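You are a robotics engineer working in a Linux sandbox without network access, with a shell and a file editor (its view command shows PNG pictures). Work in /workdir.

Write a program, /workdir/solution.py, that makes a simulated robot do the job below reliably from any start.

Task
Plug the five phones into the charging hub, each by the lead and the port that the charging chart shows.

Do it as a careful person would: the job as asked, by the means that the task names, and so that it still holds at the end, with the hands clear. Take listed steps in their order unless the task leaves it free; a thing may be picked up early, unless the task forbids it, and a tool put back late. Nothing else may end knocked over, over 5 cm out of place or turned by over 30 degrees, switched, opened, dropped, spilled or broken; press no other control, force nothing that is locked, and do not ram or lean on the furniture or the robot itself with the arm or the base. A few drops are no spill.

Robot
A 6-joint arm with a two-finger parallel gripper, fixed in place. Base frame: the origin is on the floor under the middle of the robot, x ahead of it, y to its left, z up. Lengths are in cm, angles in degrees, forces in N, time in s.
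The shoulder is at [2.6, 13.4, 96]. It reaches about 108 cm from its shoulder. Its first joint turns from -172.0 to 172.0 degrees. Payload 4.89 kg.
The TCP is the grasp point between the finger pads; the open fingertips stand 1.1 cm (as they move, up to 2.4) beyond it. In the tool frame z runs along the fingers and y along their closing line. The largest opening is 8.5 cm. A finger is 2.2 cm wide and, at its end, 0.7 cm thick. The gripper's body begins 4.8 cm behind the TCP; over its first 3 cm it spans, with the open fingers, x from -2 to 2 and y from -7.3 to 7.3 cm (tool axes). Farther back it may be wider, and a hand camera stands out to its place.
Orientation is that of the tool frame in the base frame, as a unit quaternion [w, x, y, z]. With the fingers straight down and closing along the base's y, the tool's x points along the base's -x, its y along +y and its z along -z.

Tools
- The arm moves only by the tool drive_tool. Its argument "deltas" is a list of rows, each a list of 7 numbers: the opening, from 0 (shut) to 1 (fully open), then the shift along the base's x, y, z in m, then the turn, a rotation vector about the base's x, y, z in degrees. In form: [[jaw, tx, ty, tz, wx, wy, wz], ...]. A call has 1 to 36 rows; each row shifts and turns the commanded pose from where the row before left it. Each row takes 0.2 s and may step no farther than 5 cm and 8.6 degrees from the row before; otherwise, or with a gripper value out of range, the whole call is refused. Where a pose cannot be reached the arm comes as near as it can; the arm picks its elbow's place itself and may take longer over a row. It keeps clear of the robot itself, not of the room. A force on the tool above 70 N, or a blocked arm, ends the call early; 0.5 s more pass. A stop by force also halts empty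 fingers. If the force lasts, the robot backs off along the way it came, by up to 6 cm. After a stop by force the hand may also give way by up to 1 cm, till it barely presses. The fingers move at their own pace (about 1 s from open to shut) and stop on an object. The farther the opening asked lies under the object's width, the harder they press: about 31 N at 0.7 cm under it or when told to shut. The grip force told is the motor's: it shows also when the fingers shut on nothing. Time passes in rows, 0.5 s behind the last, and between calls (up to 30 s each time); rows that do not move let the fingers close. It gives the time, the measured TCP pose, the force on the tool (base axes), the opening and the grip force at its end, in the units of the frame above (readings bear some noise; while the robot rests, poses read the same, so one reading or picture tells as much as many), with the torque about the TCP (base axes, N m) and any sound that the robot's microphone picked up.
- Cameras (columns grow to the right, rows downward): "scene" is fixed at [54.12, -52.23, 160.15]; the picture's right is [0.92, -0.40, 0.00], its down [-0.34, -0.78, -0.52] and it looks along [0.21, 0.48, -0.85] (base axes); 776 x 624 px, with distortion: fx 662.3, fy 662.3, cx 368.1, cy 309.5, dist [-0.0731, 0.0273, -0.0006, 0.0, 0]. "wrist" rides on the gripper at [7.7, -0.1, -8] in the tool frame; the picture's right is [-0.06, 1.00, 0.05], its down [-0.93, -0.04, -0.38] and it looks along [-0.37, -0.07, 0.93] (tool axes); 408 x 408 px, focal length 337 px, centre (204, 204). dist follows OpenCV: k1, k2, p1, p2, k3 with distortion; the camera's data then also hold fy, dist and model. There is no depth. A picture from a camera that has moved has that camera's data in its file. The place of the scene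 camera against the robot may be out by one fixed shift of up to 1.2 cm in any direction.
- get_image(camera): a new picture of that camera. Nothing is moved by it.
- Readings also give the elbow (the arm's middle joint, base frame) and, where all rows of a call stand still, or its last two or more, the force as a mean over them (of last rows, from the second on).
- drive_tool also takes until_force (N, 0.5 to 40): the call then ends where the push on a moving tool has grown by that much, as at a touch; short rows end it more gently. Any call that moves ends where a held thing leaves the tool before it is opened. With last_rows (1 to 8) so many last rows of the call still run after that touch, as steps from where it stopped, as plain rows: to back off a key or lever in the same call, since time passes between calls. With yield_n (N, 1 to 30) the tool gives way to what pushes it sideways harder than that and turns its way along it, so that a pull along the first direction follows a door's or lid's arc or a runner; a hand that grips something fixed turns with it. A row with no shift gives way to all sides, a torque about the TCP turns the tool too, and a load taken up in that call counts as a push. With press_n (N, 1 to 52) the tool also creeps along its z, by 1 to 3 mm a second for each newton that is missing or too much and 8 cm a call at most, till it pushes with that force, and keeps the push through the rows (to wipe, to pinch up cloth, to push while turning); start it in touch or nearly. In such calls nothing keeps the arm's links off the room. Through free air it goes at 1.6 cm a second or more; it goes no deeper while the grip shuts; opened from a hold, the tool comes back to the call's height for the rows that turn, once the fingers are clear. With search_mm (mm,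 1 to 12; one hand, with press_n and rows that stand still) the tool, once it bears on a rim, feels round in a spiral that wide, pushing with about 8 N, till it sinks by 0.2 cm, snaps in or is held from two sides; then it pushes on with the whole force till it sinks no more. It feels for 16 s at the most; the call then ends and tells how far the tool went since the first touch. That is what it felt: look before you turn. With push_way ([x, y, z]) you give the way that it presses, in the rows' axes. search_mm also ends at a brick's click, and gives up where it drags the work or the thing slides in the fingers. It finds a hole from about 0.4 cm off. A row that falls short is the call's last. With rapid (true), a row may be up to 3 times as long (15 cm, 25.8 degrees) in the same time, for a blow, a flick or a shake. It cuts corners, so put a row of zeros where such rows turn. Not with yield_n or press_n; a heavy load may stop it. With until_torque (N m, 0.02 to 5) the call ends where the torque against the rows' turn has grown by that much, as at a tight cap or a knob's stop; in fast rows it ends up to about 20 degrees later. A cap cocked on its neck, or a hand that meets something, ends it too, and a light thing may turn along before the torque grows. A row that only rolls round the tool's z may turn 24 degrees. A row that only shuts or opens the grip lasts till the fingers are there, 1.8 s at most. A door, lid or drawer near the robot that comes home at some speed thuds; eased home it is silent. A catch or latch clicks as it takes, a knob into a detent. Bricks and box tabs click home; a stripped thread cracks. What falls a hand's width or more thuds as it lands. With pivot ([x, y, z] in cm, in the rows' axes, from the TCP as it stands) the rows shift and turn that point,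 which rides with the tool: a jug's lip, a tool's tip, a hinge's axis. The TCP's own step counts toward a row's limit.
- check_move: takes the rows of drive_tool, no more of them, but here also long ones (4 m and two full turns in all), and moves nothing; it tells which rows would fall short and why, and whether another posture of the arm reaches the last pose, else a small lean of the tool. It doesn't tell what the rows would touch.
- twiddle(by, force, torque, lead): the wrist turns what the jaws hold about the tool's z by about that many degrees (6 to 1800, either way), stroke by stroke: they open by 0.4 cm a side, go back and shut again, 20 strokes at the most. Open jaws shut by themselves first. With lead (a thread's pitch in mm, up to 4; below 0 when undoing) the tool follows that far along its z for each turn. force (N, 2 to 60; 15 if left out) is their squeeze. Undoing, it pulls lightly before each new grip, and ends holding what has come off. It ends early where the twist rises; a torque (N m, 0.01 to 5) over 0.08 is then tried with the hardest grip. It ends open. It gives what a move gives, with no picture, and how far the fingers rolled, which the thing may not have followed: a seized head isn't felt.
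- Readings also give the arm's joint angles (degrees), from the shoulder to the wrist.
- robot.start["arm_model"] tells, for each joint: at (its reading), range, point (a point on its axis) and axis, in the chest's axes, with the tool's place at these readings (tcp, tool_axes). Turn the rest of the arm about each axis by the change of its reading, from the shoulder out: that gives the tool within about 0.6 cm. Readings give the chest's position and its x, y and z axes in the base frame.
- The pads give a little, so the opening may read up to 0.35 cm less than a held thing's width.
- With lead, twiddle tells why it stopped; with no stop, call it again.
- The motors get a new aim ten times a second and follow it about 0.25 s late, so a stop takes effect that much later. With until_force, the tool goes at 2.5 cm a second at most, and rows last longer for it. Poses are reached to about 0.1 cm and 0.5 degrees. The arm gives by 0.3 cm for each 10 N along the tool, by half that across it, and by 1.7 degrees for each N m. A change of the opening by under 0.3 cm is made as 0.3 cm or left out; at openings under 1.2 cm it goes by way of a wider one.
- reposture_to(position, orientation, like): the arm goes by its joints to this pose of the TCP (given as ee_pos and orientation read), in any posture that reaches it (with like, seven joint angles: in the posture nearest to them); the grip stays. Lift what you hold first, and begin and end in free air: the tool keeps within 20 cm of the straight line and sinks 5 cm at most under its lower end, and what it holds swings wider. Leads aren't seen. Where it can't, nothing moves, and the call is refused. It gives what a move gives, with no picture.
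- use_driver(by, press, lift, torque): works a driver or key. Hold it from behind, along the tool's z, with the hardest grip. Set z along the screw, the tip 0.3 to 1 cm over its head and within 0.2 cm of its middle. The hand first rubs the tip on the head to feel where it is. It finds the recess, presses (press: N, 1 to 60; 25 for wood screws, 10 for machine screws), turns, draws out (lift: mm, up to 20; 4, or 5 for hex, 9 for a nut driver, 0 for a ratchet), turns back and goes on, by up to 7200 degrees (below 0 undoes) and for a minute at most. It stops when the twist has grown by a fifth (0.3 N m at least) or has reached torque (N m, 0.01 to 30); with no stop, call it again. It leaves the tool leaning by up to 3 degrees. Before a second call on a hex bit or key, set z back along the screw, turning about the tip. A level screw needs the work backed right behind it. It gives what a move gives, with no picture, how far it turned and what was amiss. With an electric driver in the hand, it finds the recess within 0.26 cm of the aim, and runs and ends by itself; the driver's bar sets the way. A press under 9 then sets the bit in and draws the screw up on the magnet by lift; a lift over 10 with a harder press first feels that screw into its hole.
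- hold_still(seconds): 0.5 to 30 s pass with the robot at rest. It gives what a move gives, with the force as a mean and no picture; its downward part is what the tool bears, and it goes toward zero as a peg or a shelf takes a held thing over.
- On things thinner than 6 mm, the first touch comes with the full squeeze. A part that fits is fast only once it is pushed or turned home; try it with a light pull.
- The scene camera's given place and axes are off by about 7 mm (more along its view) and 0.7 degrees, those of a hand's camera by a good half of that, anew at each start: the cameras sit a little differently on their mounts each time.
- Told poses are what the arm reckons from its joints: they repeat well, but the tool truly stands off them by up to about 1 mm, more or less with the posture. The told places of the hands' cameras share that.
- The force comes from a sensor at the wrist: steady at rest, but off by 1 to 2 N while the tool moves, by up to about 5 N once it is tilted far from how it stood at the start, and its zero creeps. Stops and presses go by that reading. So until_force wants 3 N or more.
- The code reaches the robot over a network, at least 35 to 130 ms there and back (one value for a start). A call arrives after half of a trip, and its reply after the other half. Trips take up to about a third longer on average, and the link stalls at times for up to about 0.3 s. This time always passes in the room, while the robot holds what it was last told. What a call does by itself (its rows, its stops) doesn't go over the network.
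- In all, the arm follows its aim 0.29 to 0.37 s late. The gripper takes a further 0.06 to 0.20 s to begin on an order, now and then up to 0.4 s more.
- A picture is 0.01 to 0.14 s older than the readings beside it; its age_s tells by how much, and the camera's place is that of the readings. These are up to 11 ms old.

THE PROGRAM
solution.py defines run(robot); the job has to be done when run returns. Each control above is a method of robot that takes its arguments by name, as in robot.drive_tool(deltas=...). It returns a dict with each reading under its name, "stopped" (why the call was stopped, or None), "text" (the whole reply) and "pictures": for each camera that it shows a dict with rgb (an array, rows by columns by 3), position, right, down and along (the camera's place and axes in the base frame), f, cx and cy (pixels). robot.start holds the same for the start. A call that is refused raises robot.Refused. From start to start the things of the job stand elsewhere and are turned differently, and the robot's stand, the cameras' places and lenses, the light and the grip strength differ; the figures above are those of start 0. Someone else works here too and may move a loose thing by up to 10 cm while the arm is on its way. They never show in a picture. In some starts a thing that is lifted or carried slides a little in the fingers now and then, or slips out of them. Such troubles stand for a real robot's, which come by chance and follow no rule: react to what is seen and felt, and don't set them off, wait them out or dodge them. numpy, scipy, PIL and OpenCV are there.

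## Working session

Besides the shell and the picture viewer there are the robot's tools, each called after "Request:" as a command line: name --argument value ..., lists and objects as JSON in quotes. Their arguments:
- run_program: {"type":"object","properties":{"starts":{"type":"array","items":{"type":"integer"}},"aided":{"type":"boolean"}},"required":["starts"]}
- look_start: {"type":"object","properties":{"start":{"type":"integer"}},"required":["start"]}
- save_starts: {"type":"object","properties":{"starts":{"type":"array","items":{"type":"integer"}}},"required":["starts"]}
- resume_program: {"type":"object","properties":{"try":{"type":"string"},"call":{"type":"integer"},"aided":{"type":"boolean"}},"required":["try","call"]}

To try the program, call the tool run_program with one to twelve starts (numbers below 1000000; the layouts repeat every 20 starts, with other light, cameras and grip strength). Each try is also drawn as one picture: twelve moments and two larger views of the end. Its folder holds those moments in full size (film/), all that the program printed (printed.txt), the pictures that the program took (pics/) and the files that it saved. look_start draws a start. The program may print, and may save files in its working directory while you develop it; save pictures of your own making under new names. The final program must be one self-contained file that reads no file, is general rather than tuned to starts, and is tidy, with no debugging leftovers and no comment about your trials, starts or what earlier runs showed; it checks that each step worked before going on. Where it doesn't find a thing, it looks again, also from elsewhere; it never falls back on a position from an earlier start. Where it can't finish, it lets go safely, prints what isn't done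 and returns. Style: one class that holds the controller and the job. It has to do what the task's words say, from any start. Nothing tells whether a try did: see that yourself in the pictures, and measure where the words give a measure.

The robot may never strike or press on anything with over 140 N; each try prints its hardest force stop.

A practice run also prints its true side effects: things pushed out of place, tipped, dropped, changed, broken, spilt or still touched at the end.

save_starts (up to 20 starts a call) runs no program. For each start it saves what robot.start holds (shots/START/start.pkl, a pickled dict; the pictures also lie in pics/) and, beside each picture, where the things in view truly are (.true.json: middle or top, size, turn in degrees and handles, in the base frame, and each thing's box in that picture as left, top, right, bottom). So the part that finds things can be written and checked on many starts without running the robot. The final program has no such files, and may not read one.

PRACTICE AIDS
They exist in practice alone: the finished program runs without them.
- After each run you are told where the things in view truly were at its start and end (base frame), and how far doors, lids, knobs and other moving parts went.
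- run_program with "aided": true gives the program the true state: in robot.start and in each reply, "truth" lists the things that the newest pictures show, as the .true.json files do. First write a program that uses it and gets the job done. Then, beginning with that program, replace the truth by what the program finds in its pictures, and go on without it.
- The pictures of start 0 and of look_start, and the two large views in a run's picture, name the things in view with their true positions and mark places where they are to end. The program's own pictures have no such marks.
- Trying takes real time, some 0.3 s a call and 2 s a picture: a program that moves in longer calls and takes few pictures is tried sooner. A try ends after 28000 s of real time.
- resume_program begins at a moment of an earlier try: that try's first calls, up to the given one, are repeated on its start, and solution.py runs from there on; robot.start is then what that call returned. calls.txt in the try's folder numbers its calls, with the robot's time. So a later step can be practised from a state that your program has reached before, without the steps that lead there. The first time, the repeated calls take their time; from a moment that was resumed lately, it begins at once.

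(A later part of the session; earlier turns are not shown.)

```bash
cd /workdir && cat src/30_plugs.py src/40_clutter.py
```

```text
# ---------------------------------------------------------------- leads and plugs

def ramp(values, zero, one):
    return np.clip((values - zero) / (one - zero), 0, 1)


def tone_of(colour):
    return "vivid" if abs(chroma(colour)) > 0.3 else "dark" if max(colour) < 0.42 else "pale"


def unclipped(view):
    """The picture with its washed-out channels raised as far as the others and the table's colour call for."""
    peak = view.rgb.max(-1)
    bright = view.open & (peak > 205) & (peak < 245) & (np.abs(chroma(view.rgb)) < 0.35)
    if min(bright.sum(), (view.open & (peak >= 245)).sum()) < 200:
        return view.rgb
    colour, washed = np.median(view.rgb[bright] / peak[bright, None], axis=0), ramp(view.rgb, 244, 252)
    levels = view.rgb / colour
    level = np.where(washed < 0.5, levels, levels.max(-1, keepdims=True)).min(-1, keepdims=True)
    return view.rgb + washed * view.open[..., None] * np.maximum(level * colour - view.rgb, 0)


def table_colours(rgb, bare, window):
    """A picture as it would be with nothing on the table, from the pixels marked as bare."""
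    rows, columns = np.indices(bare.shape)
    neutral, gain = ((rows + columns) % 2 * 255)[..., None], max(1, rgb.max() / 255)
    median = cv2.medianBlur(np.where(bare[..., None], rgb / gain, neutral).astype(np.uint8), 2 * int(window / 2) + 1)
    return gain * cv2.blur(median.astype(np.float32), (7, 7)) + 1


def lead_shares(view, leads, scale):
    """For each lead, how much it covers of each pixel that has the table behind it.

    A pale lead differs from the table only by a tint that fades in strong light, so that is scaled locally.
    """
    rgb = unclipped(view)
    smooth = cv2.GaussianBlur(rgb, (0, 0), 0.7) + 1
    ratio = smooth / table_colours(rgb, view.open, min(8 * scale, 200))
    plain = view.open & (np.abs(chroma(ratio)) < 0.05) & (ratio.max(-1) > 0.7)
    table = table_colours(rgb, plain, min(5 * scale, 200))
    tint, light, wanted = chroma(smooth / table), (smooth / np.minimum(table, 256)).mean(-1), chroma(leads)
    off = np.abs(np.angle(tint[..., None] * wanted.conj(), deg=True))
    off += [360 * (tone_of(colour) != "vivid") for colour in leads]
    strong, shares = ramp(np.abs(tint), 0.14, 0.5), []
    for index, colour in enumerate(leads):
        if tone_of(colour) == "vivid":
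            shares.append(strong * (off.argmin(-1) == index) * (off[..., index] < 40))
        elif tone_of(colour) == "dark":
            shares.append(ramp(light, 0.74, 0.38) * ramp(strong, 0.6, 0.25))
        else:
            cool = np.abs(tint) * np.cos(np.radians(off[..., index]))
            pale = ramp(strong, 0.6, 0.25) * ramp(light, 0.62, 0.8)
            level = ndimage.maximum_filter(cv2.GaussianBlur(cool * pale, (0, 0), 0.2 * scale), round(3 * scale))
            shares.append(ramp(cool / np.clip(level, FAINTEST_TINT / smooth.mean(-1), 0.08), 0.25, 1) * pale)
    return (np.array(shares) * view.open).astype(np.float32)


def plug_parts(kind):
    """(place along the plug's axis, size) of its body, its metal tip and its cord's sleeve."""
    body, tip = BODIES[kind], TIPS[kind]
    return [(0.0, body), ((body[0] + tip[0]) / 2, tip), (-(body[0] + SLEEVE[0]) / 2, SLEEVE)]


def outside_plug(plug, points):
    """How far points lie outside a plug, by the largest excess along one of its axes."""
    local = (points - plug.centre) @ axes_of(plug.turn)
    return np.min([(np.abs(local - [shift, 0, 0]) - size / 2).max(-1) for shift, size in plug_parts(plug.kind)], axis=0)


def apart(one, other):
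    return np.linalg.norm(one.centre - other.centre)


def box_corners(centre, turn, size):
    return centre + np.array(list(itertools.product((-0.5, 0.5), repeat=3))) * size @ axes_of(turn).T


def plug_mask(view, plugs, margin):
    """The pixels that some plugs cover."""
    mask = np.zeros(view.clear.shape, np.uint8)
    for plug in plugs:
        for shift, size in plug_parts(plug.kind):
            corners = box_corners(plug.centre + shift * axes_of(plug.turn)[:, 0], plug.turn, size + 2 * margin)
            cv2.fillConvexPoly(mask, cv2.convexHull(np.rint(project(view, corners)).astype(np.int32)), 1)
    return mask > 0


def plug_points(plug):
    """Points all over a plug's upper side."""
    points = [[shift + x, y, size[2] / 2] for shift, size in plug_parts(plug.kind)
              for x in np.linspace(-0.5, 0.5, 7) * size[0] for y in np.linspace(-0.5, 0.5, 5) * size[1]]
    return plug.centre + np.array(points) @ axes_of(plug.turn).T


@functools.lru_cache(None)
def plug_pattern(kind, yaw, step):
    """Weights that answer to a plug seen from above, with its cord behind and none in front."""
    points = lattice(np.zeros(3), heading(0), steps(3.3, step), heading(90), steps(3.3, step))
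    along, across = points @ heading(yaw), np.abs(points @ heading(yaw + 90))
    length, width, _ = BODIES[kind] / 2

    def band(first, last, half):
        return ramp(np.maximum(np.maximum(first - along, along - last), across - half), step / 2, -step / 2)

    body, tail = band(-length, length, width), band(-length - 1.3, -length, 0.25)
    ring = band(-length - 0.55, length, width + 0.55) * (1 - band(-length - 0.1, 9, width + 0.1)) * (across > 0.5)
    nose = band(length + TIPS[kind][0], length + 1.8, 0.4) + 0.3 * band(length + 0.1, length + 0.6, width)
    return sum(weight * part / part.sum()
               for weight, part in ((0.8, body), (0.2, tail), (-0.8, ring), (-0.2, nose))).astype(np.float32)


def plan_of(views, middle, half_x, half_y, step=0.15):
    """The leads' shares on the level of `middle`, mostly from the views that look straight down."""
    points = lattice(middle, heading(0), steps(half_x, step), heading(90), steps(half_y, step))
    total, weights = 0.0, 1e-6
    for view in views:
        sight, pixels = points - view.position, project(view, points).astype(np.float32)
        steep = (sight[..., 2] ** 2 / (sight ** 2).sum(-1)) ** 4
        total += steep * np.array([cv2.remap(share, pixels, None, cv2.INTER_LINEAR) for share in view.shares])
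        weights += steep * cv2.remap(view.open.astype(np.float32), pixels, None, cv2.INTER_LINEAR)
    return Record(points=points, step=step, shares=(total / weights).astype(np.float32))


def read_plan(plan, image, points, order=1, mode="constant"):
    """The values of one of a plan's images under some points."""
    cells = (points[..., :2] - plan.points[0, 0, :2]) / plan.step
    return ndimage.map_coordinates(image, np.moveaxis(cells, -1, 0)[::-1], order=order, mode=mode)


def cord_behind(plan, plug):
    """The arc along which a thin cord of the plug's colour leaves its back, and how clearly (0 to 1)."""
    yaws = plug.turn[0] + steps(20, 4)[:, None, None] + steps(18, 2)[None, :, None] * np.arange(1, 19) * 0.3
    start = plug.centre - (BODIES[plug.kind][0] / 2 + SLEEVE[0]) * heading(plug.turn[0])
    arcs, aside = start - 0.3 * np.cumsum(heading(yaws), axis=2), 0.6 * heading(yaws + 90)
    on, left, right = (read_plan(plan, plan.shares[plug.lead], line) for line in (arcs, arcs + aside, arcs - aside))
    clearness = ramp(on - np.maximum(left, right), 0.05, 0.35).mean(-1)
    best = np.unravel_index((clearness + 0.5 * on.mean(-1)).argmax(), clearness.shape)
    return arcs[best], clearness[best]


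def best_pairing(choices):
    """One plug from each list, so that no two overlap and their scores add up highest."""
    def worth(plugs):
        plugs = [plug for plug in plugs if plug]
        overlap = sum((outside_plug(one, plug_points(other) * [1, 1, 0] + one.centre[2] * UP) < -0.1).mean()
                      for one, other in itertools.permutations(plugs, 2))
        return sum(plug.score - 0.55 for plug in plugs) - 3 * overlap
    return max(itertools.product(*[plugs[:6] + [None] for plugs in choices]), key=worth)


def spot_plugs(plan, lead, kind):
    """Likely places of one plug in a plan, best first."""
    shares, margin, found = plan.shares[lead], round(3.3 / plan.step), []
    padded, yaws = np.pad(shares, margin), np.arange(-180, 180, 7.5)
    blobs, _ = ndimage.label(cv2.GaussianBlur(shares, (0, 0), 0.5 / plan.step) > 0.38)
    for rows, columns in ndimage.find_objects(blobs):
        window = padded[rows.start:rows.stop + 2 * margin, columns.start:columns.stop + 2 * margin]
        scores = np.array([cv2.matchTemplate(window, plug_pattern(kind, yaw, plan.step), cv2.TM_CCORR) for yaw in yaws])
        tops = (scores > 0.35) & (scores >= ndimage.maximum_filter(scores, 11, mode=("wrap", "nearest", "nearest")))
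        for index, row, column in sorted(np.argwhere(tops), key=lambda at: -scores[tuple(at)])[:8]:
            plug = Record(lead=lead, kind=kind, centre=plan.points[rows, columns][row, column],
                          turn=np.array([yaws[index], 0, 0]))
            plug.cord, clearness = cord_behind(plan, plug)
            plug.score = scores[index, row, column] + 0.3 * clearness
            found.append(plug)
    return sorted(found, key=lambda plug: -plug.score)


def outline_edges(view, plug, box, reach):
    """Rows (corner, next corner, pixel x, pixel y) for edges seen near the outline of the plug's body."""
    corners = project(view, box)
    scale = view.focal[0] / ((plug.centre - view.position) @ view.axes[2])
    ring = cv2.convexHull(corners.astype(np.float32), returnPoints=False)[:, 0]
    offsets, edges, tried = steps(reach, 0.025), [], 0
    for first, second in zip(ring, np.roll(ring, -1)):
        side = corners[second] - corners[first]
        count = int(np.linalg.norm(side) / scale / 0.2)
        if not count:
            continue
        outward = np.array([side[1], -side[0]]) / np.linalg.norm(side)
        outward *= np.sign(outward @ (corners[first] - corners.mean(0)))
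        pixels = lattice(corners[first], outward * scale, offsets, side, (np.arange(count) + 0.5) / count)
        across = cv2.remap(view.shares[plug.lead], pixels.astype(np.float32), None, cv2.INTER_LINEAR)
        drop = ndimage.gaussian_filter1d(-across, 2.5, order=1, mode="nearest") * 6.3
        best = (drop * np.exp(-0.7 * (offsets / reach) ** 2)).argmax(1)
        known = cv2.remap(view.open.astype(np.uint8), pixels.astype(np.float32), None, cv2.INTER_NEAREST).all(1)
        edges += [(first, second, *pixels[row, at]) for row, at in enumerate(best)
                  if known[row] and drop[row, at] > 0.2]
        tried += known.sum()
    return np.array(edges).reshape(-1, 4), tried


def fit_plug(views, plug, top_only):
    """The plug moved so that its outline lies on the edges seen; `support` tells how much of it does.

    Of a pale plug only the top stands out, for its shaded sides look like its shadow.
    """
    start, values = np.concatenate([plug.centre, plug.turn, [0.0]]), np.zeros(7)

    def box_at(pose):
        corners = box_corners(pose[:3], pose[3:6], BODIES[plug.kind] + 2 * pose[6])
        return corners[1::2] if top_only else corners

    def misses(change):
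        box, result = box_at(start + change), []
        for view, (edges, _) in zip(views, seen):
            corners = project(view, box)
            first = corners[edges[:, 0].astype(int)]
            side, offset = corners[edges[:, 1].astype(int)] - first, edges[:, 2:] - first
            scale = view.focal[0] / ((plug.centre - view.position) @ view.axes[2])
            result.append((side[:, 0] * offset[:, 1] - side[:, 1] * offset[:, 0])
                          / (np.linalg.norm(side, axis=1) + 1e-6) / scale)
        return np.concatenate(result + [change * [0.02, 0.02, 0.05, 0.001, 0.006, 0.008, 0.3]])

    def soft(squares):
        weights = np.where(np.arange(len(squares)) < len(squares) - 7, 1 / (1 + squares), 1.0)
        return np.array([np.where(weights < 1, np.log1p(squares), squares), weights, 0 * squares])

    for reach in (0.45, 0.3, 0.2):
        seen = [outline_edges(view, plug, box_at(start + values), reach) for view in views]
        fit = least_squares(misses, values, loss=soft, f_scale=0.2 * reach, max_nfev=15,
                            x_scale=[0.1, 0.1, 0.1, 4, 4, 4, 0.05])
        values = fit.x
    support = (np.abs(fit.fun[:-7]) < 0.08).sum() / max(1, sum(tried for _, tried in seen))
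    return changed(plug, centre=(start + values)[:3], turn=(start + values)[3:6], swell=values[6], support=support)


# ---------------------------------------------------------------- cords and room for the fingers

def cord_points(views, leads, plugs, middle):
    """Points on the middle lines of the cords that lie or hang round a spot of the table."""
    heights, step = np.arange(CORD_WIDTH / 2, 5.5, 0.15), 0.125
    grid = lattice(middle, heading(0), steps(7.5, step), heading(90), steps(7.5, step))
    points = grid + heights[:, None, None, None] * UP
    pixels = [project(view, points).astype(np.float32).reshape(-1, len(grid), 2) for view in views]
    low, found = (heights < 0.9)[:, None, None], []

    def lift(image, where):
        return cv2.remap(image.astype(np.float32), where, None, cv2.INTER_LINEAR).reshape(points.shape[:3])

    covered = [lift(plug_mask(view, plugs, 0.05), where) > 0.5 for view, where in zip(views, pixels)]
    for lead, colour in enumerate(leads):
        own = [plug for plug in plugs if plug.lead == lead]
        least, total, count = 1.0, 0.0, 0
        for view, where, behind_plug in zip(views, pixels, covered):
            free = view.open & ~plug_mask(view, own, 0.1)
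            share = ramp(view.shares[lead], 0.5, 0.9) if tone_of(colour) == "dark" else view.shares[lead]
            blur = 0.13 * view.focal[0] / np.linalg.norm(view.position - middle)
            seen = lift(cv2.GaussianBlur(share * free, (0, 0), blur), where)
            known = (lift(free, where) > 0.5) & ~(behind_plug & low)
            least, total, count = np.minimum(least, np.where(known, seen, 1)), total + seen * known, count + known
        strength = np.where((least > 0.25) & (count >= 2), total / (count + 0.3), 0)
        ridge = strength > np.maximum(0.3, 0.95 * ndimage.maximum_filter(strength, (13, 5, 5)))
        labels, _ = ndimage.label(ndimage.maximum_filter(ridge, 5))
        long = [label for label, (_, rows, columns) in enumerate(ndimage.find_objects(labels), 1)
                if np.hypot(rows.stop - rows.start - 4, columns.stop - columns.start - 4) * step > 1.6]
        found += [points[ridge & (labels == label)] for label in long]
    return np.vstack([np.zeros((0, 3))] + [cord for cord in found
                                           if all(outside_plug(plug, cord).max() > 0.6 for plug in plugs)])


def hand_points(tips, turn, opening):
    """Points on the outer edges of the fingers and their links, for a place of the fingertips' middle."""
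    edges = np.concatenate([np.linspace(low, high, 6) for edge in FINGER_EDGES for low, high in zip(edge, edge[1:])])
    edges = edges + [0, opening / 2, 0]
    return tips + np.concatenate([edges * [x, y, 1] for x in (-1, 1) for y in (-1, 1)]) @ axes_of(turn).T


def gap_to(points, tips, yaw, opening):
    """How far, seen from above, the nearest point keeps off the fingertips and the space between them."""
    offsets = points - tips
    return np.maximum(np.abs(offsets @ heading(yaw)) - FINGER_HALF_WIDTH,
                      np.abs(offsets @ heading(yaw + 90)) - opening / 2 - FINGER_THICKNESS).min(initial=9.0)


def grips_on(plug):
    """Where the fingers can take a plug; only a `firm` grip lets them push it home."""
    body = BODIES[plug.kind]
    past_body = body[0] / 2 + FINGER_HALF_WIDTH + 0.15
    places = [(shift, body, cost) for shift, cost in ((-0.2, 0), (-0.55, 0.3), (0, 0.4), (-0.9, 0.8), (-1.25, 1.6),
                                                      (-1.7, 4), (0.6, 4), (1.1, 4), (1.6, 4.1))]
    places += [(-past_body, SLEEVE, 4.3), (past_body, TIPS[plug.kind], 4.6)]
    grips = [Record(spot=plug.centre + shift * heading(plug.turn[0]), yaw=plug.turn[0], width=size[1], height=size[2],
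                    cost=cost, firm=cost < 4) for shift, size, cost in places]
    return grips + [Record(spot=plug.cord[at], yaw=bearing(plug.cord[at - 2] - plug.cord[at + 2]), width=CORD_WIDTH,
                           height=CORD_WIDTH, cost=4.9 + 0.01 * at ** 2, firm=False) for at in (3, 6, 9, 12, 15)]


def likely_course(one, other):
    """Roughly where a cord will run between its two plugs."""
    ends = [plug.centre - 2 * heading(plug.turn[0]) for plug in (one, other)]
    along = np.linspace(0, 1, 40)[:, None]
    for bulge in np.arange(3, 34, 1.5):
        pulls = [end - bulge * heading(plug.turn[0]) for end, plug in zip(ends, (one, other))]
        course = ((1 - along) ** 3 * ends[0] + 3 * along * (1 - along) ** 2 * pulls[0]
                  + 3 * along ** 2 * (1 - along) * pulls[1] + along ** 3 * ends[1])
        if np.linalg.norm(np.diff(course, axis=0), axis=1).sum() > CORD_LENGTH:
            break
    return course


def first_to_plug(ends, depth_of):
    """An end of the lead to attend to next, and whether that lead is only to be moved out of the way.

    The leads are plugged in the order in which cords once laid cover the loose plugs least.
    One that is tangled with a lead just begun is pulled off it while that still has a free end.
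    """
    loose = [end for end in ends if end.plug and not end.seated and end.tries < MOST_TRIES]
    begun = [end for end in loose if end.mate.seated]
    tangled = [end for end in loose if end.tangled and end.tries + end.mate.tries < 4 and not end.mate.seated]
    if begun and tangled:
        return tangled[0], True
    if begun or not loose:
        return min(begun, key=lambda end: end.tries, default=None), False
    centres = np.array([end.plug.centre for end in loose])
    necks = centres - 3.5 * heading([end.plug.turn[0] for end in loose])
    leads, laid = np.array([end.lead for end in loose]), sorted({end.lead for end in ends if end.seated})
    courses = np.array([likely_course(end.home, end.mate.home) for end in ends if end.kind == "hub"])
    gaps = np.linalg.norm((courses[:, :, None, None] - [centres, necks])[..., :2], axis=4).min((1, 2))
    covers = ramp(gaps, 7, 2) * (1 + 3 * ramp(depth_of(centres), 9, 3))

    def buried(lead, cords):
        return (gaps[cords][:, leads == lead] < 3.5).any(0).all()

    def trouble(order):
        total = 0.0
        for place, lead in enumerate(order):
            cords = laid + list(order[:place])
            cover = covers[cords][:, leads == lead].sum(0)
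            total += min(cover.min() + 0.4 * cover.mean(), 2) + (3 + 0.3 * place) * buried(lead, cords)
            total -= 0.2 * place * max(0, sum(end.tries for end in loose if end.lead == lead) - 3)
        return total

    first, *later = min(itertools.permutations(set(leads)), key=trouble)
    for end in loose:
        if (end.lead in later and end.tries + end.mate.tries < 3 and buried(end.lead, laid + [first])
                and gaps[first, leads == end.lead].min() < 3.5):
            return end, True
    return next(end for end in loose if end.lead == first), False
```

```bash
cd /workdir && cat src/50_motion.py src/60_setup.py src/70_job.py
```

```text
# ---------------------------------------------------------------- the controller and the job

class ChargingJob:
    def __init__(self, robot):
        self.robot = robot
        self.reading = robot.start
        self.aim, self.turn = self.position, turn_of(self.hand)
        self.opening = FULL_OPENING
        self.snapped = self.popped = False
        self.mount_error = np.zeros(6)
        self.eye = self.as_seen_from_hand(self.make_view(robot.start["pictures"]["wrist"]))
        self.origin = self.ahead = self.left = self.yaw = self.table = None
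        self.rightmost = self.leftmost = self.plan = None
        self.leads, self.ends, self.last_taken = [], [], []

    # ------------------------------------------------------------ moving

    @property
    def position(self):
        return np.array(self.reading["ee_pos"], float)

    @property
    def hand(self):
        """The measured axes of the hand: ahead, left and up."""
        w, x, y, z = self.reading["orientation"]
        return Rotation.from_quat([x, y, z, w]).as_matrix() @ FINGERS_DOWN

    @property
    def grip_width(self):
        return self.reading["grip_width"]

    @property
    def force(self):
        return np.array(self.reading.get("mean force", self.reading["ft_force"]), float)

    def poses_to(self, place, turn, stride, swing=8.0):
        """Poses in even steps from the commanded one to another, with turns that never wrap round."""
        count = np.ceil(max(1, np.linalg.norm(place - self.aim) / stride, np.abs(turn - self.turn).sum() / swing))
        return np.linspace([*self.aim, *self.turn], [*place, *turn], int(count) + 1)

    def rows_through(self, poses):
        return [[self.opening / FULL_OPENING, *((after[:3] - before[:3]) / 100).tolist(),
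                 *Rotation.from_matrix(axes_of(after[3:]) @ axes_of(before[3:]).T).as_rotvec(degrees=True).tolist()]
                for before, after in zip(poses, poses[1:])]

    def drive(self, poses, **limits):
        """Drives through poses, one a row; tells whether nothing stopped or hindered the arm."""
        if len(poses) > MOST_ROWS + 1:
            return self.drive(poses[:MOST_ROWS + 1], **limits) and self.drive(poses[MOST_ROWS:], **limits)
        self.reading = self.robot.drive_tool(deltas=self.rows_through(poses), **limits)
        self.snapped |= "snap" in str(self.reading.get("heard"))
        self.popped |= "pop" in str(self.reading.get("heard"))
        place, turn, give = poses[-1][:3], poses[-1][3:], 0.04 * np.linalg.norm(self.force)
        twist = wrap(turn_of(self.hand) - turn)
        arrived = (not self.reading["stopped"] and np.linalg.norm(self.position - place) < 0.4 + give
                   and np.abs(twist).max() < 1.5 + 2 * give)
        self.aim, self.turn = (place, turn) if arrived else (self.position, self.measured_turn())
        return arrived

    def move(self, place=None, turn=None, opening=None, stride=4.5, rest=0, **limits):
        """Drives straight to a pose, and rests there for some rows."""
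        place = self.aim if place is None else np.array(place, float)
        turn = self.turn if turn is None else np.array(turn, float)
        if opening is not None:
            self.opening = float(np.clip(opening, 0, FULL_OPENING))
        poses = self.poses_to(place, turn, stride)
        return self.drive([*poses] + [poses[-1]] * rest, **limits)

    def glide(self, stops):
        """Drives through (place, turn) pairs in one sweep, so smoothly that a hanging lead doesn't swing."""
        poses = np.array([[*self.aim, *self.turn]] + [[*place, *turn] for place, turn in stops])
        legs = np.diff(poses, axis=0)
        way = np.cumsum([0, *np.maximum(np.linalg.norm(legs[:, :3], axis=1), np.abs(legs[:, 3:]).sum(1) / 1.8) + 1e-6])
        count = int(np.ceil(max(min(way[-1] / 2.2, 29), way[-1] / 4.6)))
        pace = np.convolve(np.ones(count), np.ones(7))
        marks = np.cumsum([0, *pace, 0]) / pace.sum() * way[-1]
        return self.drive(np.stack([np.interp(marks, way, column) for column in poses.T], 1))

    def measured_turn(self):
        turn = turn_of(self.hand)
        turn[0] = self.unwound(turn[0], self.position)
        return turn

    @staticmethod
    def unwound(yaw, place):
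        """The same yaw, counted from the middle of the last joint's range at that place."""
        middle = bearing(place) - 10
        return middle + wrap(yaw - middle)

    def move_exactly(self, place, turn=None, stride=2.0):
        """Moves through free air and takes out what the arm misses its aim by."""
        if not self.move(place, turn, stride=stride, rest=1):
            return False
        place, turn = self.aim, self.turn
        for _ in range(3):
            miss, twist = place - self.position, wrap(turn - turn_of(self.hand))
            if np.abs(miss).max() < 0.035 and np.abs(twist).max() < 0.5:
                break
            if not self.move(place + 0.8 * miss, turn + 0.8 * twist, rest=1):
                return False
            self.aim, self.turn = place, turn
        return True

    def reaches(self, place, turn):
        """Whether the arm gets to a pose with a little to spare, both outwards and inwards."""
        spare = 1.5 * heading(bearing(place))
        poses = [*self.poses_to(place + spare, np.array(turn, float), 100.0, 45.0), np.r_[place - spare, turn]]
        try:
            return "would fall short" not in self.robot.check_move(deltas=self.rows_through(poses))
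        except self.robot.Refused:
            return False

    def leaning(self, place, yaw):
        """The hand's turn at a high place: upright, or leaning back as far as the arm's reach calls for."""
        outward = heading(bearing(place) - yaw)[:2]
        return [yaw, *next((lean for lean in (0, 15, 30) if self.reaches(place, [yaw, *lean * outward])), 45) * outward]

    def travel(self, place, turn, opening=None):
        """Goes to a pose by way of a height that clears the hub and the leads."""
        safe = self.table + CLEAR_HEIGHT
        if self.aim[2] < safe - 0.5:
            self.move([*self.aim[:2], safe])
        if place[2] < safe - 0.5:
            self.move([*place[:2], safe], turn, opening)
        return self.move(place, turn, opening, rest=2)

    # ------------------------------------------------------------ looking

    def make_view(self, picture):
        rgb = np.asarray(picture["rgb"], np.float32)
        focal = np.array([picture["f"], picture.get("fy", picture["f"])], float)
        centre = np.array([picture["cx"], picture["cy"]], float)
        if picture.get("dist") is not None:
            lens = np.array([[focal[0], 0, centre[0]], [0, focal[1], centre[1]], [0, 0, 1]])
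            rgb = cv2.undistort(rgb, lens, np.array(picture["dist"], float))
        axes = np.array([picture["right"], picture["down"], picture["along"]], float)
        return remounted(Record(rgb=rgb, focal=focal, centre=centre, axes=axes, clear=None,
                                position=np.array(picture["position"], float)), self.mount_error)

    def as_seen_from_hand(self, view):
        """The view with its camera's place and axes told in the hand's frame."""
        return changed(view, position=(view.position - self.position) @ self.hand, axes=view.axes @ self.hand)

    def look(self):
        """A picture from the hand camera, with a mask of where the fingers leave it clear."""
        view = self.make_view(self.robot.get_image(camera="wrist")["pictures"]["wrist"])
        clear = np.zeros(view.rgb.shape[:2], np.uint8)
        clear[2:-2, 2:-2] = 1
        half = self.grip_width / 2
        tip = FINGER_REACH - 1.25 * (2 * half / FULL_OPENING) ** 3
        for side in (-1, 1):
            for box in ([(-1.2, 1.2), (half - 0.1, half + 0.9), (-tip - 0.1, 3)],
                        [(-1.2, 1.2), (half, half + 1.7), (0.7 - tip, 3)],
                        [(-2, 2), (half, 7.5), (3.2 - tip, 5)]):
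                corners = project(self.eye, np.array(list(itertools.product(*box))) * [1, side, 1])
                cv2.fillConvexPoly(clear, cv2.convexHull(corners.astype(np.int32)), 0)
        view.clear = clear > 0
        return view

    def look_at(self, target, distance, tilt, yaw=0.0, roll=0.0, lean=None):
        """Looks at a point along a line `tilt` from the vertical, or flatter if out of reach.

        The point shows `lean` from the fingers' direction, by default in the picture's middle.
        """
        if lean is None:
            lean = np.degrees(np.arctan2(self.eye.axes[2, 0], -self.eye.axes[2, 2]))
        sight = np.array([np.sin(np.radians(lean)), self.eye.axes[2, 1], -np.cos(np.radians(lean))])
        for flatter in range(0, 42, 6):
            turn = (self.yaw + yaw, tilt + flatter - lean, roll)
            place = target - axes_of(turn) @ (self.eye.position + distance * sight)
            if self.reaches(place, turn):
                break
        self.travel(place, turn, FULL_OPENING)
        return self.look()

    # ------------------------------------------------------------ learning the station

    def set_front(self, origin, along):
        """Fixes the line of the ports' faces by a point on it and its direction."""
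        self.yaw = wrap(2 * bearing(along) - 180) / 2
        self.origin, self.ahead, self.left = origin, heading(self.yaw), heading(self.yaw + 90)
        self.table = origin[2] - PORT_HEIGHT

    def find_row(self):
        """Finds the row of phones from above; gives the middles of those that stand out."""
        height, views = max(self.aim[2], 105.0), []
        for pitch, yaw in ((25, 0), (20, -20), (20, 20), (5, 0)):
            for side, pan in ((-15, -25), (-15, 5), (0, -15), (12, -15), (12, 10)):
                self.move((52, side, height), (yaw + pan, pitch, 0), FULL_OPENING, rest=2)
                views.append(self.look())
            row = phone_row(rough_phones(views))
            if row:
                self.set_front(row.middles.mean(0), row.along)
                self.origin = self.origin - self.ahead * row.length / 2
                return row.middles
        raise RuntimeError("the phones were not found")

    def scan_row(self, right, left, distance, tilt):
        """Overlapping pictures of the row's front."""
        sides = np.linspace(right, left, int((left - right) / 6.5) + 2)
        if (self.aim - self.origin) @ self.left > sides.mean():
            sides = sides[::-1]
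        return [self.look_at(self.origin + side * self.left, distance, tilt, lean=20) for side in sides]

    def orbit(self, point):
        """Pictures of one point of the row from many sides."""
        return [self.look_at(point, distance, tilt, yaw, roll, lean=22) for distance, tilt, yaw, roll in (
            (19, 65, 0, 0), (20, 55, 30, 0), (20, 42, 20, -20), (20, 55, 0, -25), (20, 38, 0, 0),
            (20, 55, 0, 25), (20, 42, -20, 20), (20, 55, -30, 0), (17, 50, 0, 0))]

    def calibrate(self, views, hub, ports):
        """Learns from many views of the ports how the hand camera really sits, and corrects all by it."""
        sightings = [sight_port(views, "hub", port, self.left, 1.0)[0] for port in hub]
        sightings += [sight_port(views, "phone", port, self.left, 0.4)[0] for port in ports]
        error, places, misfit = fit_mount(sightings, [*hub, *ports])
        if misfit > 0.6 or np.linalg.norm(error[:3]) > 2:
            return views, None, ports
        self.mount_error = self.mount_error + error
        self.eye = remounted(self.eye, error)
        self.set_front(places[:COUNT].mean(0), places[0] - places[COUNT - 1])
        return [remounted(view, error) for view in views], places[:COUNT], places[COUNT:]

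    def find_station(self):
        """The hub's ports from 1 to 5, the phones' ports, and the phones' colours."""
        known, views = self.find_row(), []
        for distance, tilt, beyond in ((21, 55, 3), (19, 64, 8), (23, 48, 8)):
            sides = self.side_of(known)
            scan = self.scan_row(sides.min() - beyond, sides.max() + beyond, distance, tilt)
            hub = even_row(find_ports(scan, "hub", self.origin, self.left, 50, 3.5), self.left)
            if hub is not None:
                views, hub, _ = self.calibrate(views + scan + self.orbit(hub.mean(0)), hub, [])
            if hub is None:
                continue
            ports = [port for port in find_ports(views, "phone", self.origin, self.left, 55, 1.2)
                     if np.linalg.norm(hub - port, axis=1).min() > 4.5 and abs(port[2] - self.origin[2]) < 0.8
                     and abs((port - self.origin) @ self.ahead) < 2.2]
            if len(ports) >= COUNT:
                views, hub, ports = self.calibrate(views, hub, ports[:COUNT])
                if hub is not None:
                    return hub, ports, [self.phone_colour(views, port) for port in ports]
            known = np.vstack([known, *ports])
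        raise RuntimeError("the ports of the hub and the phones were not all found")

    def phone_colour(self, views, port):
        """The colour of the phone round a port, against that of the table before it."""
        face = lattice(port, self.left, np.r_[-2.5:-0.9:0.2, 1.0:2.6:0.2], UP, steps(0.2, 0.1))
        table = lattice(port - PORT_HEIGHT * UP - 5 * self.ahead, self.left, steps(6, 0.5), self.ahead, steps(2, 0.5))
        view = max(views, key=lambda v: in_sight(v, face).mean() * in_sight(v, table).mean()
                   - 0.01 * abs((v.position - port) @ self.left))
        return np.median(sample(view, face), axis=(0, 1)) / np.median(sample(view, table), axis=(0, 1))

    def read_chart(self, phone_colours):
        """For each port of the hub, the colour of its lead and the index of its phone."""
        for side, distance, tilt in ((0, 44, 62), (0, 52, 70), (8, 46, 55), (-8, 46, 55), (16, 52, 62), (-16, 52, 62)):
            middle = self.origin + 25 * self.ahead + side * self.left + 7 * UP
            rows = chart_rows(self.look_at(middle, distance, tilt, lean=20), middle, self.left)
            if rows:
                phones, difference = pair_colours([phone for _, phone in rows], phone_colours)
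                if difference < 0.7:
                    return [lead for lead, _ in rows], phones
        raise RuntimeError("the charging chart could not be read")

    # ------------------------------------------------------------ finding the plugs

    def learn_job(self):
        """Lists the ten ends of the leads, each with the port that it belongs in."""
        hub, ports, colours = self.find_station()
        self.leads, phones = self.read_chart(colours)
        for lead, phone in enumerate(phones):
            for kind, port in (("hub", hub[lead]), ("phone", ports[phone])):
                home = Record(lead=lead, kind=kind, centre=port - BODIES[kind][0] / 2 * self.ahead,
                              turn=np.array([self.yaw, 0, 0]))
                self.ends.append(Record(lead=lead, kind=kind, port=port, home=home, plug=None, seated=False,
                                        checked=False, tangled=False, tries=0, slid=0, failed_grasps=[], phantoms=[]))
            self.ends[-1].mate, self.ends[-2].mate = self.ends[-2:]
        self.rightmost, *_, self.leftmost = sorted(self.side_of(end.port) for end in self.ends)

    def side_of(self, points):
        return (points - self.origin) @ self.left

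    def past_row(self, point):
        """How far a point lies to the side of the row's outermost ports."""
        return max(self.side_of(point) - self.leftmost, self.rightmost - self.side_of(point))

    def depth_of(self, points):
        """How far points lie in front of the faces of the hub and the phones."""
        ports = np.array(sorted((end.port for end in self.ends), key=self.side_of))
        return np.interp(self.side_of(points), self.side_of(ports), ports @ self.ahead) - points @ self.ahead

    def on_table(self, point, height=0.0):
        return np.array([point[0], point[1], self.table + height])

    def before_row(self, side, depth, height=0.0):
        """A place in front of the row, by how far it lies to the left of the hub and out from it."""
        return self.on_table(self.origin + side * self.left - depth * self.ahead, height)

    def room_round(self, points):
        """The least distance of some points from the hub, the phones and the plugs in them."""
        offsets = (points[:, None] - [end.port for end in self.ends]) @ axes_of((self.yaw, 0, 0))
        beyond = np.stack([-offsets[..., 0], np.abs(offsets[..., 1]), offsets[..., 2]], -1)
        casings = [(0, *SURROUNDS[end.kind]) for end in self.ends]
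        plugs = [end.seated * (BODIES[end.kind] * [1, 0.5, 0.5] + [SLEEVE[0] + 0.6, 0, 0]) for end in self.ends]
        return min((beyond - casings).max(-1).min(), (beyond - plugs).max(-1).min())

    def look_for_leads(self, spot, distance, tilt=0):
        """A picture of the table, with each lead's share in its pixels."""
        too_far = max(0, self.past_row(spot) - SIDE_ROOM) * np.sign(self.side_of(spot))
        view = self.look_at(spot - too_far * self.left, distance, tilt, lean=18)
        pixels = np.dstack(np.indices(view.clear.shape)[::-1])
        depth, depth_above = (self.depth_of(on_level(view, pixels, self.table + height)) for height in (0, 7))
        view.open = view.clear & (depth > -0.5) & (depth_above > 0.1) & (depth < 45)
        view.shares = lead_shares(view, self.leads, view.focal[0] / distance)
        return view

    def without_seated(self, views):
        """The views with the plugs that are in their ports masked out."""
        for view in views:
            view.open = view.open & ~plug_mask(view, [end.home for end in self.ends if end.seated], 0.25)
            view.shares = view.shares * view.open
        return views

    def candidates(self, end):
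        """The places in the plan where an end's plug may lie, best first.

        Those far out count less, and so do those where it was sought in vain before.
        """
        plugs = spot_plugs(self.plan, end.lead, end.kind)
        plugs = [plug for plug in plugs if self.past_row(plug.centre) < SIDE_ROOM + 5]
        for plug in plugs:
            astray = max(self.past_row(plug.centre) - 9, self.depth_of(plug.centre) - STRIP_DEPTH)
            plug.score -= 0.25 * ramp(astray, 0, 5) + 0.15 * any(apart(plug, phantom) < 2 for phantom in end.phantoms)
        return sorted(plugs, key=lambda plug: -plug.score)

    def survey(self, shift=0.0):
        """Looks over the table in front of the row and notes where each loose plug lies.

        A lead that has gone far without being taken counts as tangled with the one last taken.
        """
        stops = np.linspace(self.rightmost - 2 - shift, self.leftmost + 5, 5)
        if self.side_of(self.aim) > stops.mean():
            stops = stops[::-1]
        views = self.without_seated([self.look_for_leads(self.before_row(side, 15 + shift), 38) for side in stops])
        self.plan = plan_of(views, self.before_row(stops.mean(), 15 + shift, 0.55), 24, np.ptp(stops) / 2 + 18)
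        for lead in range(COUNT):
            ends = [end for end in self.ends if end.lead == lead and not end.seated]
            plugs = best_pairing([self.candidates(end) for end in ends])
            if ends and all(plug and end.plug and apart(plug, end.plug) > 15 for end, plug in zip(ends, plugs)):
                for end in ends + self.last_taken:
                    end.tangled = True
            for end, plug in zip(ends, plugs):
                end.plug = plug

    def fitted(self, views, plug):
        """A plug fitted to close views; a pale one also from farther back, for its metal tip looks like its body."""
        if tone_of(self.leads[plug.lead]) != "pale":
            return fit_plug(views, plug, top_only=False)
        behind = changed(plug, centre=plug.centre - TIPS[plug.kind][0] * heading(plug.turn[0]))
        fits = [fit_plug(views, start, top_only=True) for start in (plug, behind)]
        return max(fits, key=lambda fit: fit.support - 2 * abs(fit.swell))

    def plugs_near(self, views, spot):
        """The loose plugs round a spot, fitted to close views where these show them well."""
        plan, plugs = plan_of(views, spot + 0.55 * UP, 12, 12), []
        for lead in range(COUNT):
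            known = [end.plug for end in self.ends if end.lead == lead and end.plug and not end.seated
                     and np.linalg.norm(end.plug.centre - spot) < 9]
            choices = [[plug for plug in spot_plugs(plan, lead, old.kind) if apart(plug, old) < 4] for old in known]
            for old, plug in zip(known, best_pairing(choices)):
                plug = plug and self.fitted(views, plug)
                plugs.append(plug if plug and plug.support > 0.4 else old)
        return plugs

    def inspect(self, end):
        """Looks closely at a loose plug; gives it with what lies and hangs round it, or None."""
        spot = self.on_table(end.plug.centre)
        inward = -np.sign(self.side_of(spot))
        inner = any(inward * (self.side_of(spot) - self.side_of(other.port)) > -2 for other in self.ends)
        views = self.without_seated([self.look_for_leads(spot + inward * side * self.left, 22.5, tilt)
                                     for tilt, side in ((0, 0), (6, 7.5), (30, 3.5), (12, -6 if inner else -2))])
        plugs = self.plugs_near(views, spot)
        plug = next(plug for plug in plugs if (plug.lead, plug.kind) == (end.lead, end.kind))
        if plug is end.plug:
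            end.phantoms.append(plug)
            return None
        others = np.reshape([plug_points(other) for other in plugs if other is not plug], (-1, 3))
        if not end.mate.seated:
            twin = self.fitted(views, changed(plug, kind=end.mate.kind))
            if twin.support > plug.support and abs(twin.swell) < abs(plug.swell):
                end, plug = end.mate, twin
        cords = cord_points(views, self.leads, plugs, spot - 1.5 * heading(plug.turn[0]))
        from_own = np.linalg.norm((cords[:, None] - plug.cord) * [1, 1, 0.3], axis=2).min(1)
        cords = cords[from_own > 0.33]
        lying = cords[:, 2] < self.table + 0.55
        raised = plug.centre[2] - self.table - BODIES[plug.kind][2] / 2
        return Record(end=end, plug=plug, others=others, lying=cords[lying], hanging=cords[~lying],
                      tilt=plug.turn[1] * ramp(abs(plug.turn[1]), 5, 10), raised=raised * ramp(raised, 0.12, 0.25),
                      skim=max(1.0, raised + BODIES[plug.kind][2]) + 0.02)
```

```bash
cd /workdir && sed -n 1,270p src/75_handling.py
```

```text
    # ------------------------------------------------------------ taking a plug

    def weigh_grasp(self, scene, grip, pitch, skew, slack, shallow):
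        """A grasp worked out from a grip, with a cost for all that is in its way; None if it has no room."""
        middle, slant = self.unwound(bearing(grip.spot) - 10, grip.spot), np.radians(abs(skew))
        yaw = np.clip(self.unwound(grip.yaw + skew, grip.spot), middle - 168, middle + 168)
        opening = max(grip.width / np.cos(slant) + 2 * FINGER_HALF_WIDTH * np.tan(slant) + slack, 1.25)
        spot = grip.spot + 0.012 * min(scene.tilt, 0) * heading(grip.yaw)
        tips = self.on_table(spot, FINGER_HALF_WIDTH * np.sin(np.radians(pitch)))
        if (shallow and grip.height < 0.7 or self.past_row(tips - 3 * heading(yaw)) > SIDE_ROOM
                or self.room_round(hand_points(tips, (yaw, pitch, 0), opening)) < 0.15):
            return None
        others, lying, hanging = (gap_to(points, tips, yaw, opening)
                                  for points in (scene.others, scene.lying, scene.hanging))
        top = scene.raised + grip.height
        firm = (grip.firm and not skew and not (shallow and top < 0.85)
                and -6 < pitch - scene.tilt < 37 and pitch < 20 + max(scene.tilt, 0))
        cost = (max(grip.cost, 4 * (not firm)) + 0.05 * pitch + slant + 1.5 * (0.8 - slack) + 0.5 * ramp(others, 0.6, 0)
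                + 12 * ramp(others, 0.12, -0.3) + (1.5 if shallow else 4 * (lying < 0.2)) + 1.5 * (hanging < 0.3))
        return Record(tips=tips, turn=np.array([yaw, pitch, 0]), opening=opening, width=grip.width, top=top, firm=firm,
                      shallow=shallow, covered=hanging < 0.3, entry=None, cost=cost)

    def entry_for(self, scene, grasp):
        """Where the shut fingers can go down beside hanging cords to push them off the plug, and the cost."""
        yaw, ways = grasp.turn[0], []
        stiffness = 1 + 5 * ramp(self.depth_of(scene.hanging), 8, 4)
        too_low = scene.hanging[scene.hanging[:, 2] < self.table + scene.skim - 0.2]
        for reach, angle in itertools.product((0, 0.7, 1.4, 2.1, 2.8, 3.5), range(-180, 180, 30)):
            way = heading(yaw + angle)
            if gap_to(scene.hanging, grasp.tips + reach * way, yaw, 0) > 0.45:
                track = grasp.tips + np.arange(0, reach, 0.35)[:, None, None] * way
                offsets = (scene.hanging - track) @ axes_of((yaw, 0, 0))
                pushed = 0.35 * (np.abs(offsets[..., :2]) < [FINGER_HALF_WIDTH, FINGER_THICKNESS]).all(-1).sum(0)
                cost = (0.15 + 0.3 * (abs(angle) > 100)) * reach + 0.3 * (pushed * stiffness).max(initial=0)
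                ways.append((cost, reach, angle))
        for cost, reach, angle in sorted(ways)[:12]:
            entry = grasp.tips + reach * heading(yaw + angle)
            if all(self.room_round(hand_points(tips + scene.skim * UP, grasp.turn, 0)) > 0.15
                   for tips in (entry, (entry + grasp.tips) / 2)):
                return entry, cost + 1.5 * (gap_to(too_low, grasp.tips, yaw, grasp.opening) < 0)
        return None, 7.0

    def choose_grasp(self, scene, grips):
        """The cheapest grasp within reach; those like one that has failed on this plug cost more."""
        @functools.lru_cache(None)
        def reaches_port(pitch):
            return self.reaches(scene.end.home.centre + 2 * UP, (self.yaw, pitch, 0))

        pitches, skews, slacks = (0, 5, 10, 15, 25), (0, -20, 20, -40, 40), (0.8, 0.45)
        options = itertools.product(grips, pitches, skews, slacks, (False, True))
        grasps, best = list(filter(None, (self.weigh_grasp(scene, *option) for option in options))), None
        for grasp, failed in itertools.product(grasps, scene.end.failed_grasps):
            if np.linalg.norm(grasp.tips - failed.tips) < 1.2:
                grasp.cost += 1 + 2 * (grasp.shallow == failed.shallow)
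        for grasp in sorted(grasps, key=lambda grasp: grasp.cost)[:150]:
            if best and best.cost <= grasp.cost:
                break
            if grasp.covered:
                grasp.entry, extra = self.entry_for(scene, grasp)
                grasp.cost += extra
            if ((not best or grasp.cost < best.cost) and (not grasp.firm or reaches_port(grasp.turn[1] - scene.tilt))
                    and self.reaches(grasp.tips + FINGER_REACH * UP, grasp.turn)):
                best = grasp
        return best

    def take(self, grasp, skim):
        """Brings the fingers down round a grip and shuts them; tells whether they got there."""
        to_tcp = FINGER_REACH * axes_of(grasp.turn)[:, 2]
        place, sweeping = grasp.tips + to_tcp, grasp.entry is not None
        entry = grasp.entry + to_tcp if sweeping else place
        self.travel(entry + 6 * UP, grasp.turn, 0 if sweeping else grasp.opening)
        if not (self.move(entry + (skim + 0.6) * UP, until_force=8) and self.move_exactly(self.aim)):
            return False
        if sweeping:
            if not (self.move(entry + skim * UP, stride=0.3, until_force=6)
                    and self.move(place + skim * UP, stride=0.4, until_force=5)):
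                return False
            self.move(opening=grasp.opening)
        self.move(place + (CORD_WIDTH + 0.06) * UP, stride=0.25, until_force=5)
        if self.position[2] > place[2] + max(grasp.top - 0.26, 0.5):
            return False
        if not grasp.shallow:
            self.move(place - 0.4 * UP, stride=0.07, until_force=3.5)
            if abs(self.position[2] - place[2]) < 0.22 and grasp.opening < 2.6:
                self.table += self.position[2] - place[2]
            self.move([*place[:2], self.position[2] + 0.09 * (self.position[2] < place[2] + 0.25)], grasp.turn)
        self.move(opening=0)
        self.move(rest=1)
        return True

    def holds(self, width):
        return max(width - 0.25, 0.1) < self.grip_width < width + 0.16

    def roll_in_hand(self, scene):
        """How far the plug just taken is rolled about its axis, by its width and the slant of its front edge."""
        end, (_, width, height) = scene.end, BODIES[scene.end.kind]
        if self.grip_width < width - 0.2:
            return np.sign((end.mate.port - end.port) @ self.left) * (90 if end.tries % 3 else -90)
        if self.grip_width <= width + 0.04:
            return 0
        view = self.look()
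        between = self.position + self.hand @ ((scene.plug.centre - self.position) @ self.hand * [1, 0, 1])
        top, axes = self.on_table(between, scene.raised + height + 0.1), axes_of((self.turn[0], scene.tilt, 0))

        def sharpness(roll):
            across = axes @ axes_of((0, 0, roll))[:, 1]
            stripe = sample(view, lattice(top, axes[:, 0], np.arange(0.2, 2.4, 0.04), across, steps(width / 3, 0.03)))
            return (np.diff(stripe.mean(0), axis=0) ** 2).sum()

        return max(range(-50, 51, 2), key=sharpness)

    def let_go(self):
        """Opens the fingers a little and draws them clear."""
        self.move(opening=max(self.grip_width + 0.6, 1.25))
        self.move(self.aim + 2 * axes_of(self.turn * [1, 0, 1])[:, 2], stride=1)
        self.move([*self.aim[:2], max(self.aim[2], self.table + CLEAR_HEIGHT)], self.turn * [1, 1, 0], stride=2.5)

    # ------------------------------------------------------------ laying a lead out

    def resting_course(self, end, parking=False, way=None):
        """The curve along which a lead can lie with its other plug on the clearest table.

        It starts at the end's port and bends to the right (`way` 1) or left, by default towards the other port.
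        For `parking` it starts beside the row and keeps clear of where cords are laid.
        Gives points a centimetre apart, the yaws that lead along them to the start, how far it strays
        beyond the strip of table in front of the row, and a cost.
        """
        plan = self.plan
        own = cv2.dilate(plan.shares[end.lead], disc(0.6 / plan.step)) > 0.35
        taken = (cv2.blur(np.delete(plan.shares, end.lead, 0).max(0), (3, 3)) > 0.3) & ~own
        room, courses = ndimage.distance_transform_edt(~taken) * plan.step, []
        starts, way, least_depth = [end.port], way or np.sign((end.port - end.mate.port) @ self.left), 13
        if parking:
            starts = [self.before_row(self.leftmost + side, depth) for side in (6, 9) for depth in (1, 5, 9)]
            way, least_depth = 1, STRIP_DEPTH - 2
        straights, radii, bends = range(3, 20, 2), range(8, 24, 2), range(60, 121, 10)
        for start, straight, radius, bend in itertools.product(starts, straights, radii, bends):
            yaws = self.yaw + way * np.clip(np.degrees((np.arange(DESCENT[0][0] + 1) - straight) / radius), 0, bend)
            points = self.on_table(start) - np.cumsum(heading(yaws), axis=0)
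            gaps = read_plan(plan, room, points, order=0, mode="nearest")
            beyond = max(0, self.depth_of(points).max() - STRIP_DEPTH, least_depth - self.depth_of(points[-1]),
                         self.side_of(points[-1]) - self.leftmost - 8, self.rightmost - 6 - self.side_of(points[-1]))
            crowding = 3 * ramp(gaps[-9:], 5, 0).mean() + 2 * ramp(gaps[-22:], 2.5, 0).mean()
            crowding += 3 * parking * ramp(gaps[4:10], 4, 0).mean()
            courses.append(Record(points=points, yaws=yaws, beyond=beyond, cost=crowding + 2 * beyond + 3 / radius))
        return min(courses, key=lambda course: course.cost)

    def back_out(self, scene, grasp):
        """Slides the plug just taken backwards, if a cord hangs across its nose and would be lifted with it."""
        (length, width, _), axes = BODIES[scene.end.kind], axes_of((scene.plug.turn[0], 0, 0))
        along, aside, _ = ((scene.hanging - grasp.tips) @ axes).T
        nose = (scene.plug.centre - grasp.tips) @ axes[:, 0] + length / 2 + TIPS[scene.end.kind][0]
        near = (along > -0.5) & (along < nose + 0.5) & (np.abs(aside) < width / 2 + 1)
        swept_back = grasp.entry is not None and (grasp.entry - grasp.tips) @ axes[:, 0] > 0.5
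        if near.any() and aside[near].min() < width / 2 and aside[near].max() > -width / 2 and not swept_back:
            self.move(self.aim - min(nose + 1 - along[near].min(), 3.5) * axes[:, 0], stride=0.4, until_force=5)

    def way_aside(self, scene):
        """A short shift that takes a plug away from all that crowds it, or None."""
        things = np.vstack([scene.others, scene.lying, scene.hanging])
        parts = scene.plug.centre + np.outer([0, -3, 2], heading(scene.plug.turn[0]))

        def room(shift):
            tracks, spot = np.linspace(parts, parts + shift, 10), scene.plug.centre + shift
            gaps = np.linalg.norm((tracks[:, :, None] - things)[..., :2], axis=3).min(2, initial=9.0)
            in_strip = 5 < self.depth_of(spot) < STRIP_DEPTH and self.past_row(spot) < 8
            return gaps[-1, 0] * (in_strip and (gaps > np.minimum(gaps[0] - 0.2, 2)).all())

        shift = max(4.5 * heading(np.arange(0, 360, 15)), key=room)
        return shift if room(shift) > 2.8 else None

    def set_aside(self, scene):
        """Moves the plug just taken to clear table close by, for a better grip on it; tells whether there is any."""
        shift = self.way_aside(scene)
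        if shift is None:
            return False
        self.move(self.aim + 0.5 * UP, stride=0.5)
        self.move(self.aim + shift, stride=0.5, until_force=3)
        self.move(self.aim - 0.4 * UP, stride=0.2, until_force=4)
        self.let_go()
        return True

    def draw_out(self, end, width):
        """Lifts the held lead till it hangs free of all others; brings it down again if it snags.

        The plug is tipped nose up early, so that cords lying across its own slide off.
        A tangled lead first goes as high as the arm reaches.
        """
        start, turn, forces, most_pull = self.aim, self.turn, [], 0.9 + 0.3 * end.tries
        over = self.on_table(start + np.clip(self.depth_of(start) - 6, 0, 5) * self.ahead)
        self.move(self.on_table(start, CARRY_HEIGHT), stride=1.5)
        steep = next((pitch for pitch in (68, 55, 40) if self.reaches(over + 15 * UP, (self.yaw, pitch, 0))), 25)
        self.glide([(over + 15 * UP, (self.yaw, steep, 0))])
        heights = [15, 16.5, 18, 20, 22, 24, 26, 28, 31, 35, 41, 49, DESCENT[0][1] + FINGER_REACH]
        if end.tangled:
            heights[10:-1] = [height for height in range(38, 90, 3) if self.reaches(over + height * UP, self.turn)]
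        for height in heights:
            risen = self.move(over + height * UP, stride=1.5, rest=3)
            forces.append(self.force)
            if not (risen and self.holds(width)) or np.linalg.norm(self.force - np.median(forces, axis=0)) > most_pull:
                self.move(over + 15 * UP, stride=1.5)
                self.move(self.on_table(start, 15), turn)
                return False
        return True

    def lay_out(self, course, width):
        """Lowers the hanging lead along a course, so that its free plug comes to lie flat at the far end."""
        stops = []
        for at in range(DESCENT[0][0], 3, -3):
            place = course.points[at] + (np.interp(at, *np.transpose(DESCENT[::-1])) + 2) * UP
            upright = stops and not any(stops[-1][1][1:])
            stops.append((place, [course.yaws[at], 0, 0] if upright else self.leaning(place, course.yaws[at])))
        self.glide(stops[:1])
        self.glide(stops[1:])
        return self.holds(width)

    # ------------------------------------------------------------ plugging in

    def seat_for(self, scene, roll):
        """The hand's pose that sets the plug just taken in its port; None if there is no room for it."""
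        size, lying = BODIES[scene.end.kind], axes_of((turn_of(self.hand)[0], scene.tilt, 0)) @ axes_of((0, 0, roll))
        height = max(size[2] / 2 + scene.raised, np.abs(lying[2]) @ size / 2)
        held = (self.on_table(scene.plug.centre, height) - self.position) @ self.hand * [1, 0, 1]
        hand = axes_of(scene.end.home.turn) @ lying.T @ self.hand
        place, turn = scene.end.home.centre - hand @ held, turn_of(hand)
        fingers = hand_points(place - FINGER_REACH * hand[:, 2] - 0.35 * self.ahead, turn, self.grip_width + 0.3)
        wrist = place + 25 * hand[:, 2]
        return (place, turn) if self.room_round(fingers) > 0 and self.past_row(wrist) < SIDE_ROOM else None

    def press(self, place, turn, force):
        """Pushes towards a place with up to a force, and eases off again."""
        if self.move(place, turn, stride=0.2, until_force=force):
            self.move(self.position)

    def push_home(self, end, seat, turn):
        """Feels for the port with the held plug's tip and pushes it in; tells whether it went home."""
        width, mouth = self.grip_width, seat - TIPS[end.kind][0] * self.ahead
        self.snapped = False
        for aside, rise in PROBES:
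            shift = aside * self.left + rise * UP
            self.move_exactly(mouth + shift - (0.4 + end.slid) * self.ahead, turn)
            self.move(seat + shift + 0.3 * self.ahead, stride=0.1, until_force=7)
            end.slid = 0
            for push, entered in ((PUSHES[end.kind], 0.05), (HARDEST_PUSH, 0.3)):
                if not self.snapped and (self.position - mouth) @ self.ahead > entered:
                    self.press(seat + shift + (0.5 + push / 30) * self.ahead, turn, push)
            if self.snapped:
                return True
            deepest = self.position
            self.move(mouth + shift - 0.5 * self.ahead, turn, stride=0.5)
            if self.stuck(end):
                self.press(deepest + 0.3 * self.ahead, turn, 7)
                return self.push_afresh(end)
            if (deepest - seat) @ self.ahead > 0.15 or not self.holds(width):
                break
        return False

    def stuck(self, end):
        """Whether the plug just drawn back is still in the port, and so keeps the hand from moving sideways.

        The phones lie loose, and follow a plug that sticks in them.
        """
        place, turn = self.aim, self.turn
        free = self.move(place + SIDE_PLAY[end.kind] * self.left, stride=0.12, until_force=4)
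        self.move(place, turn)
        return not free

    def push_afresh(self, end):
        """Lets go of a plug that sticks part way in, and pushes it home with a new grip."""
```

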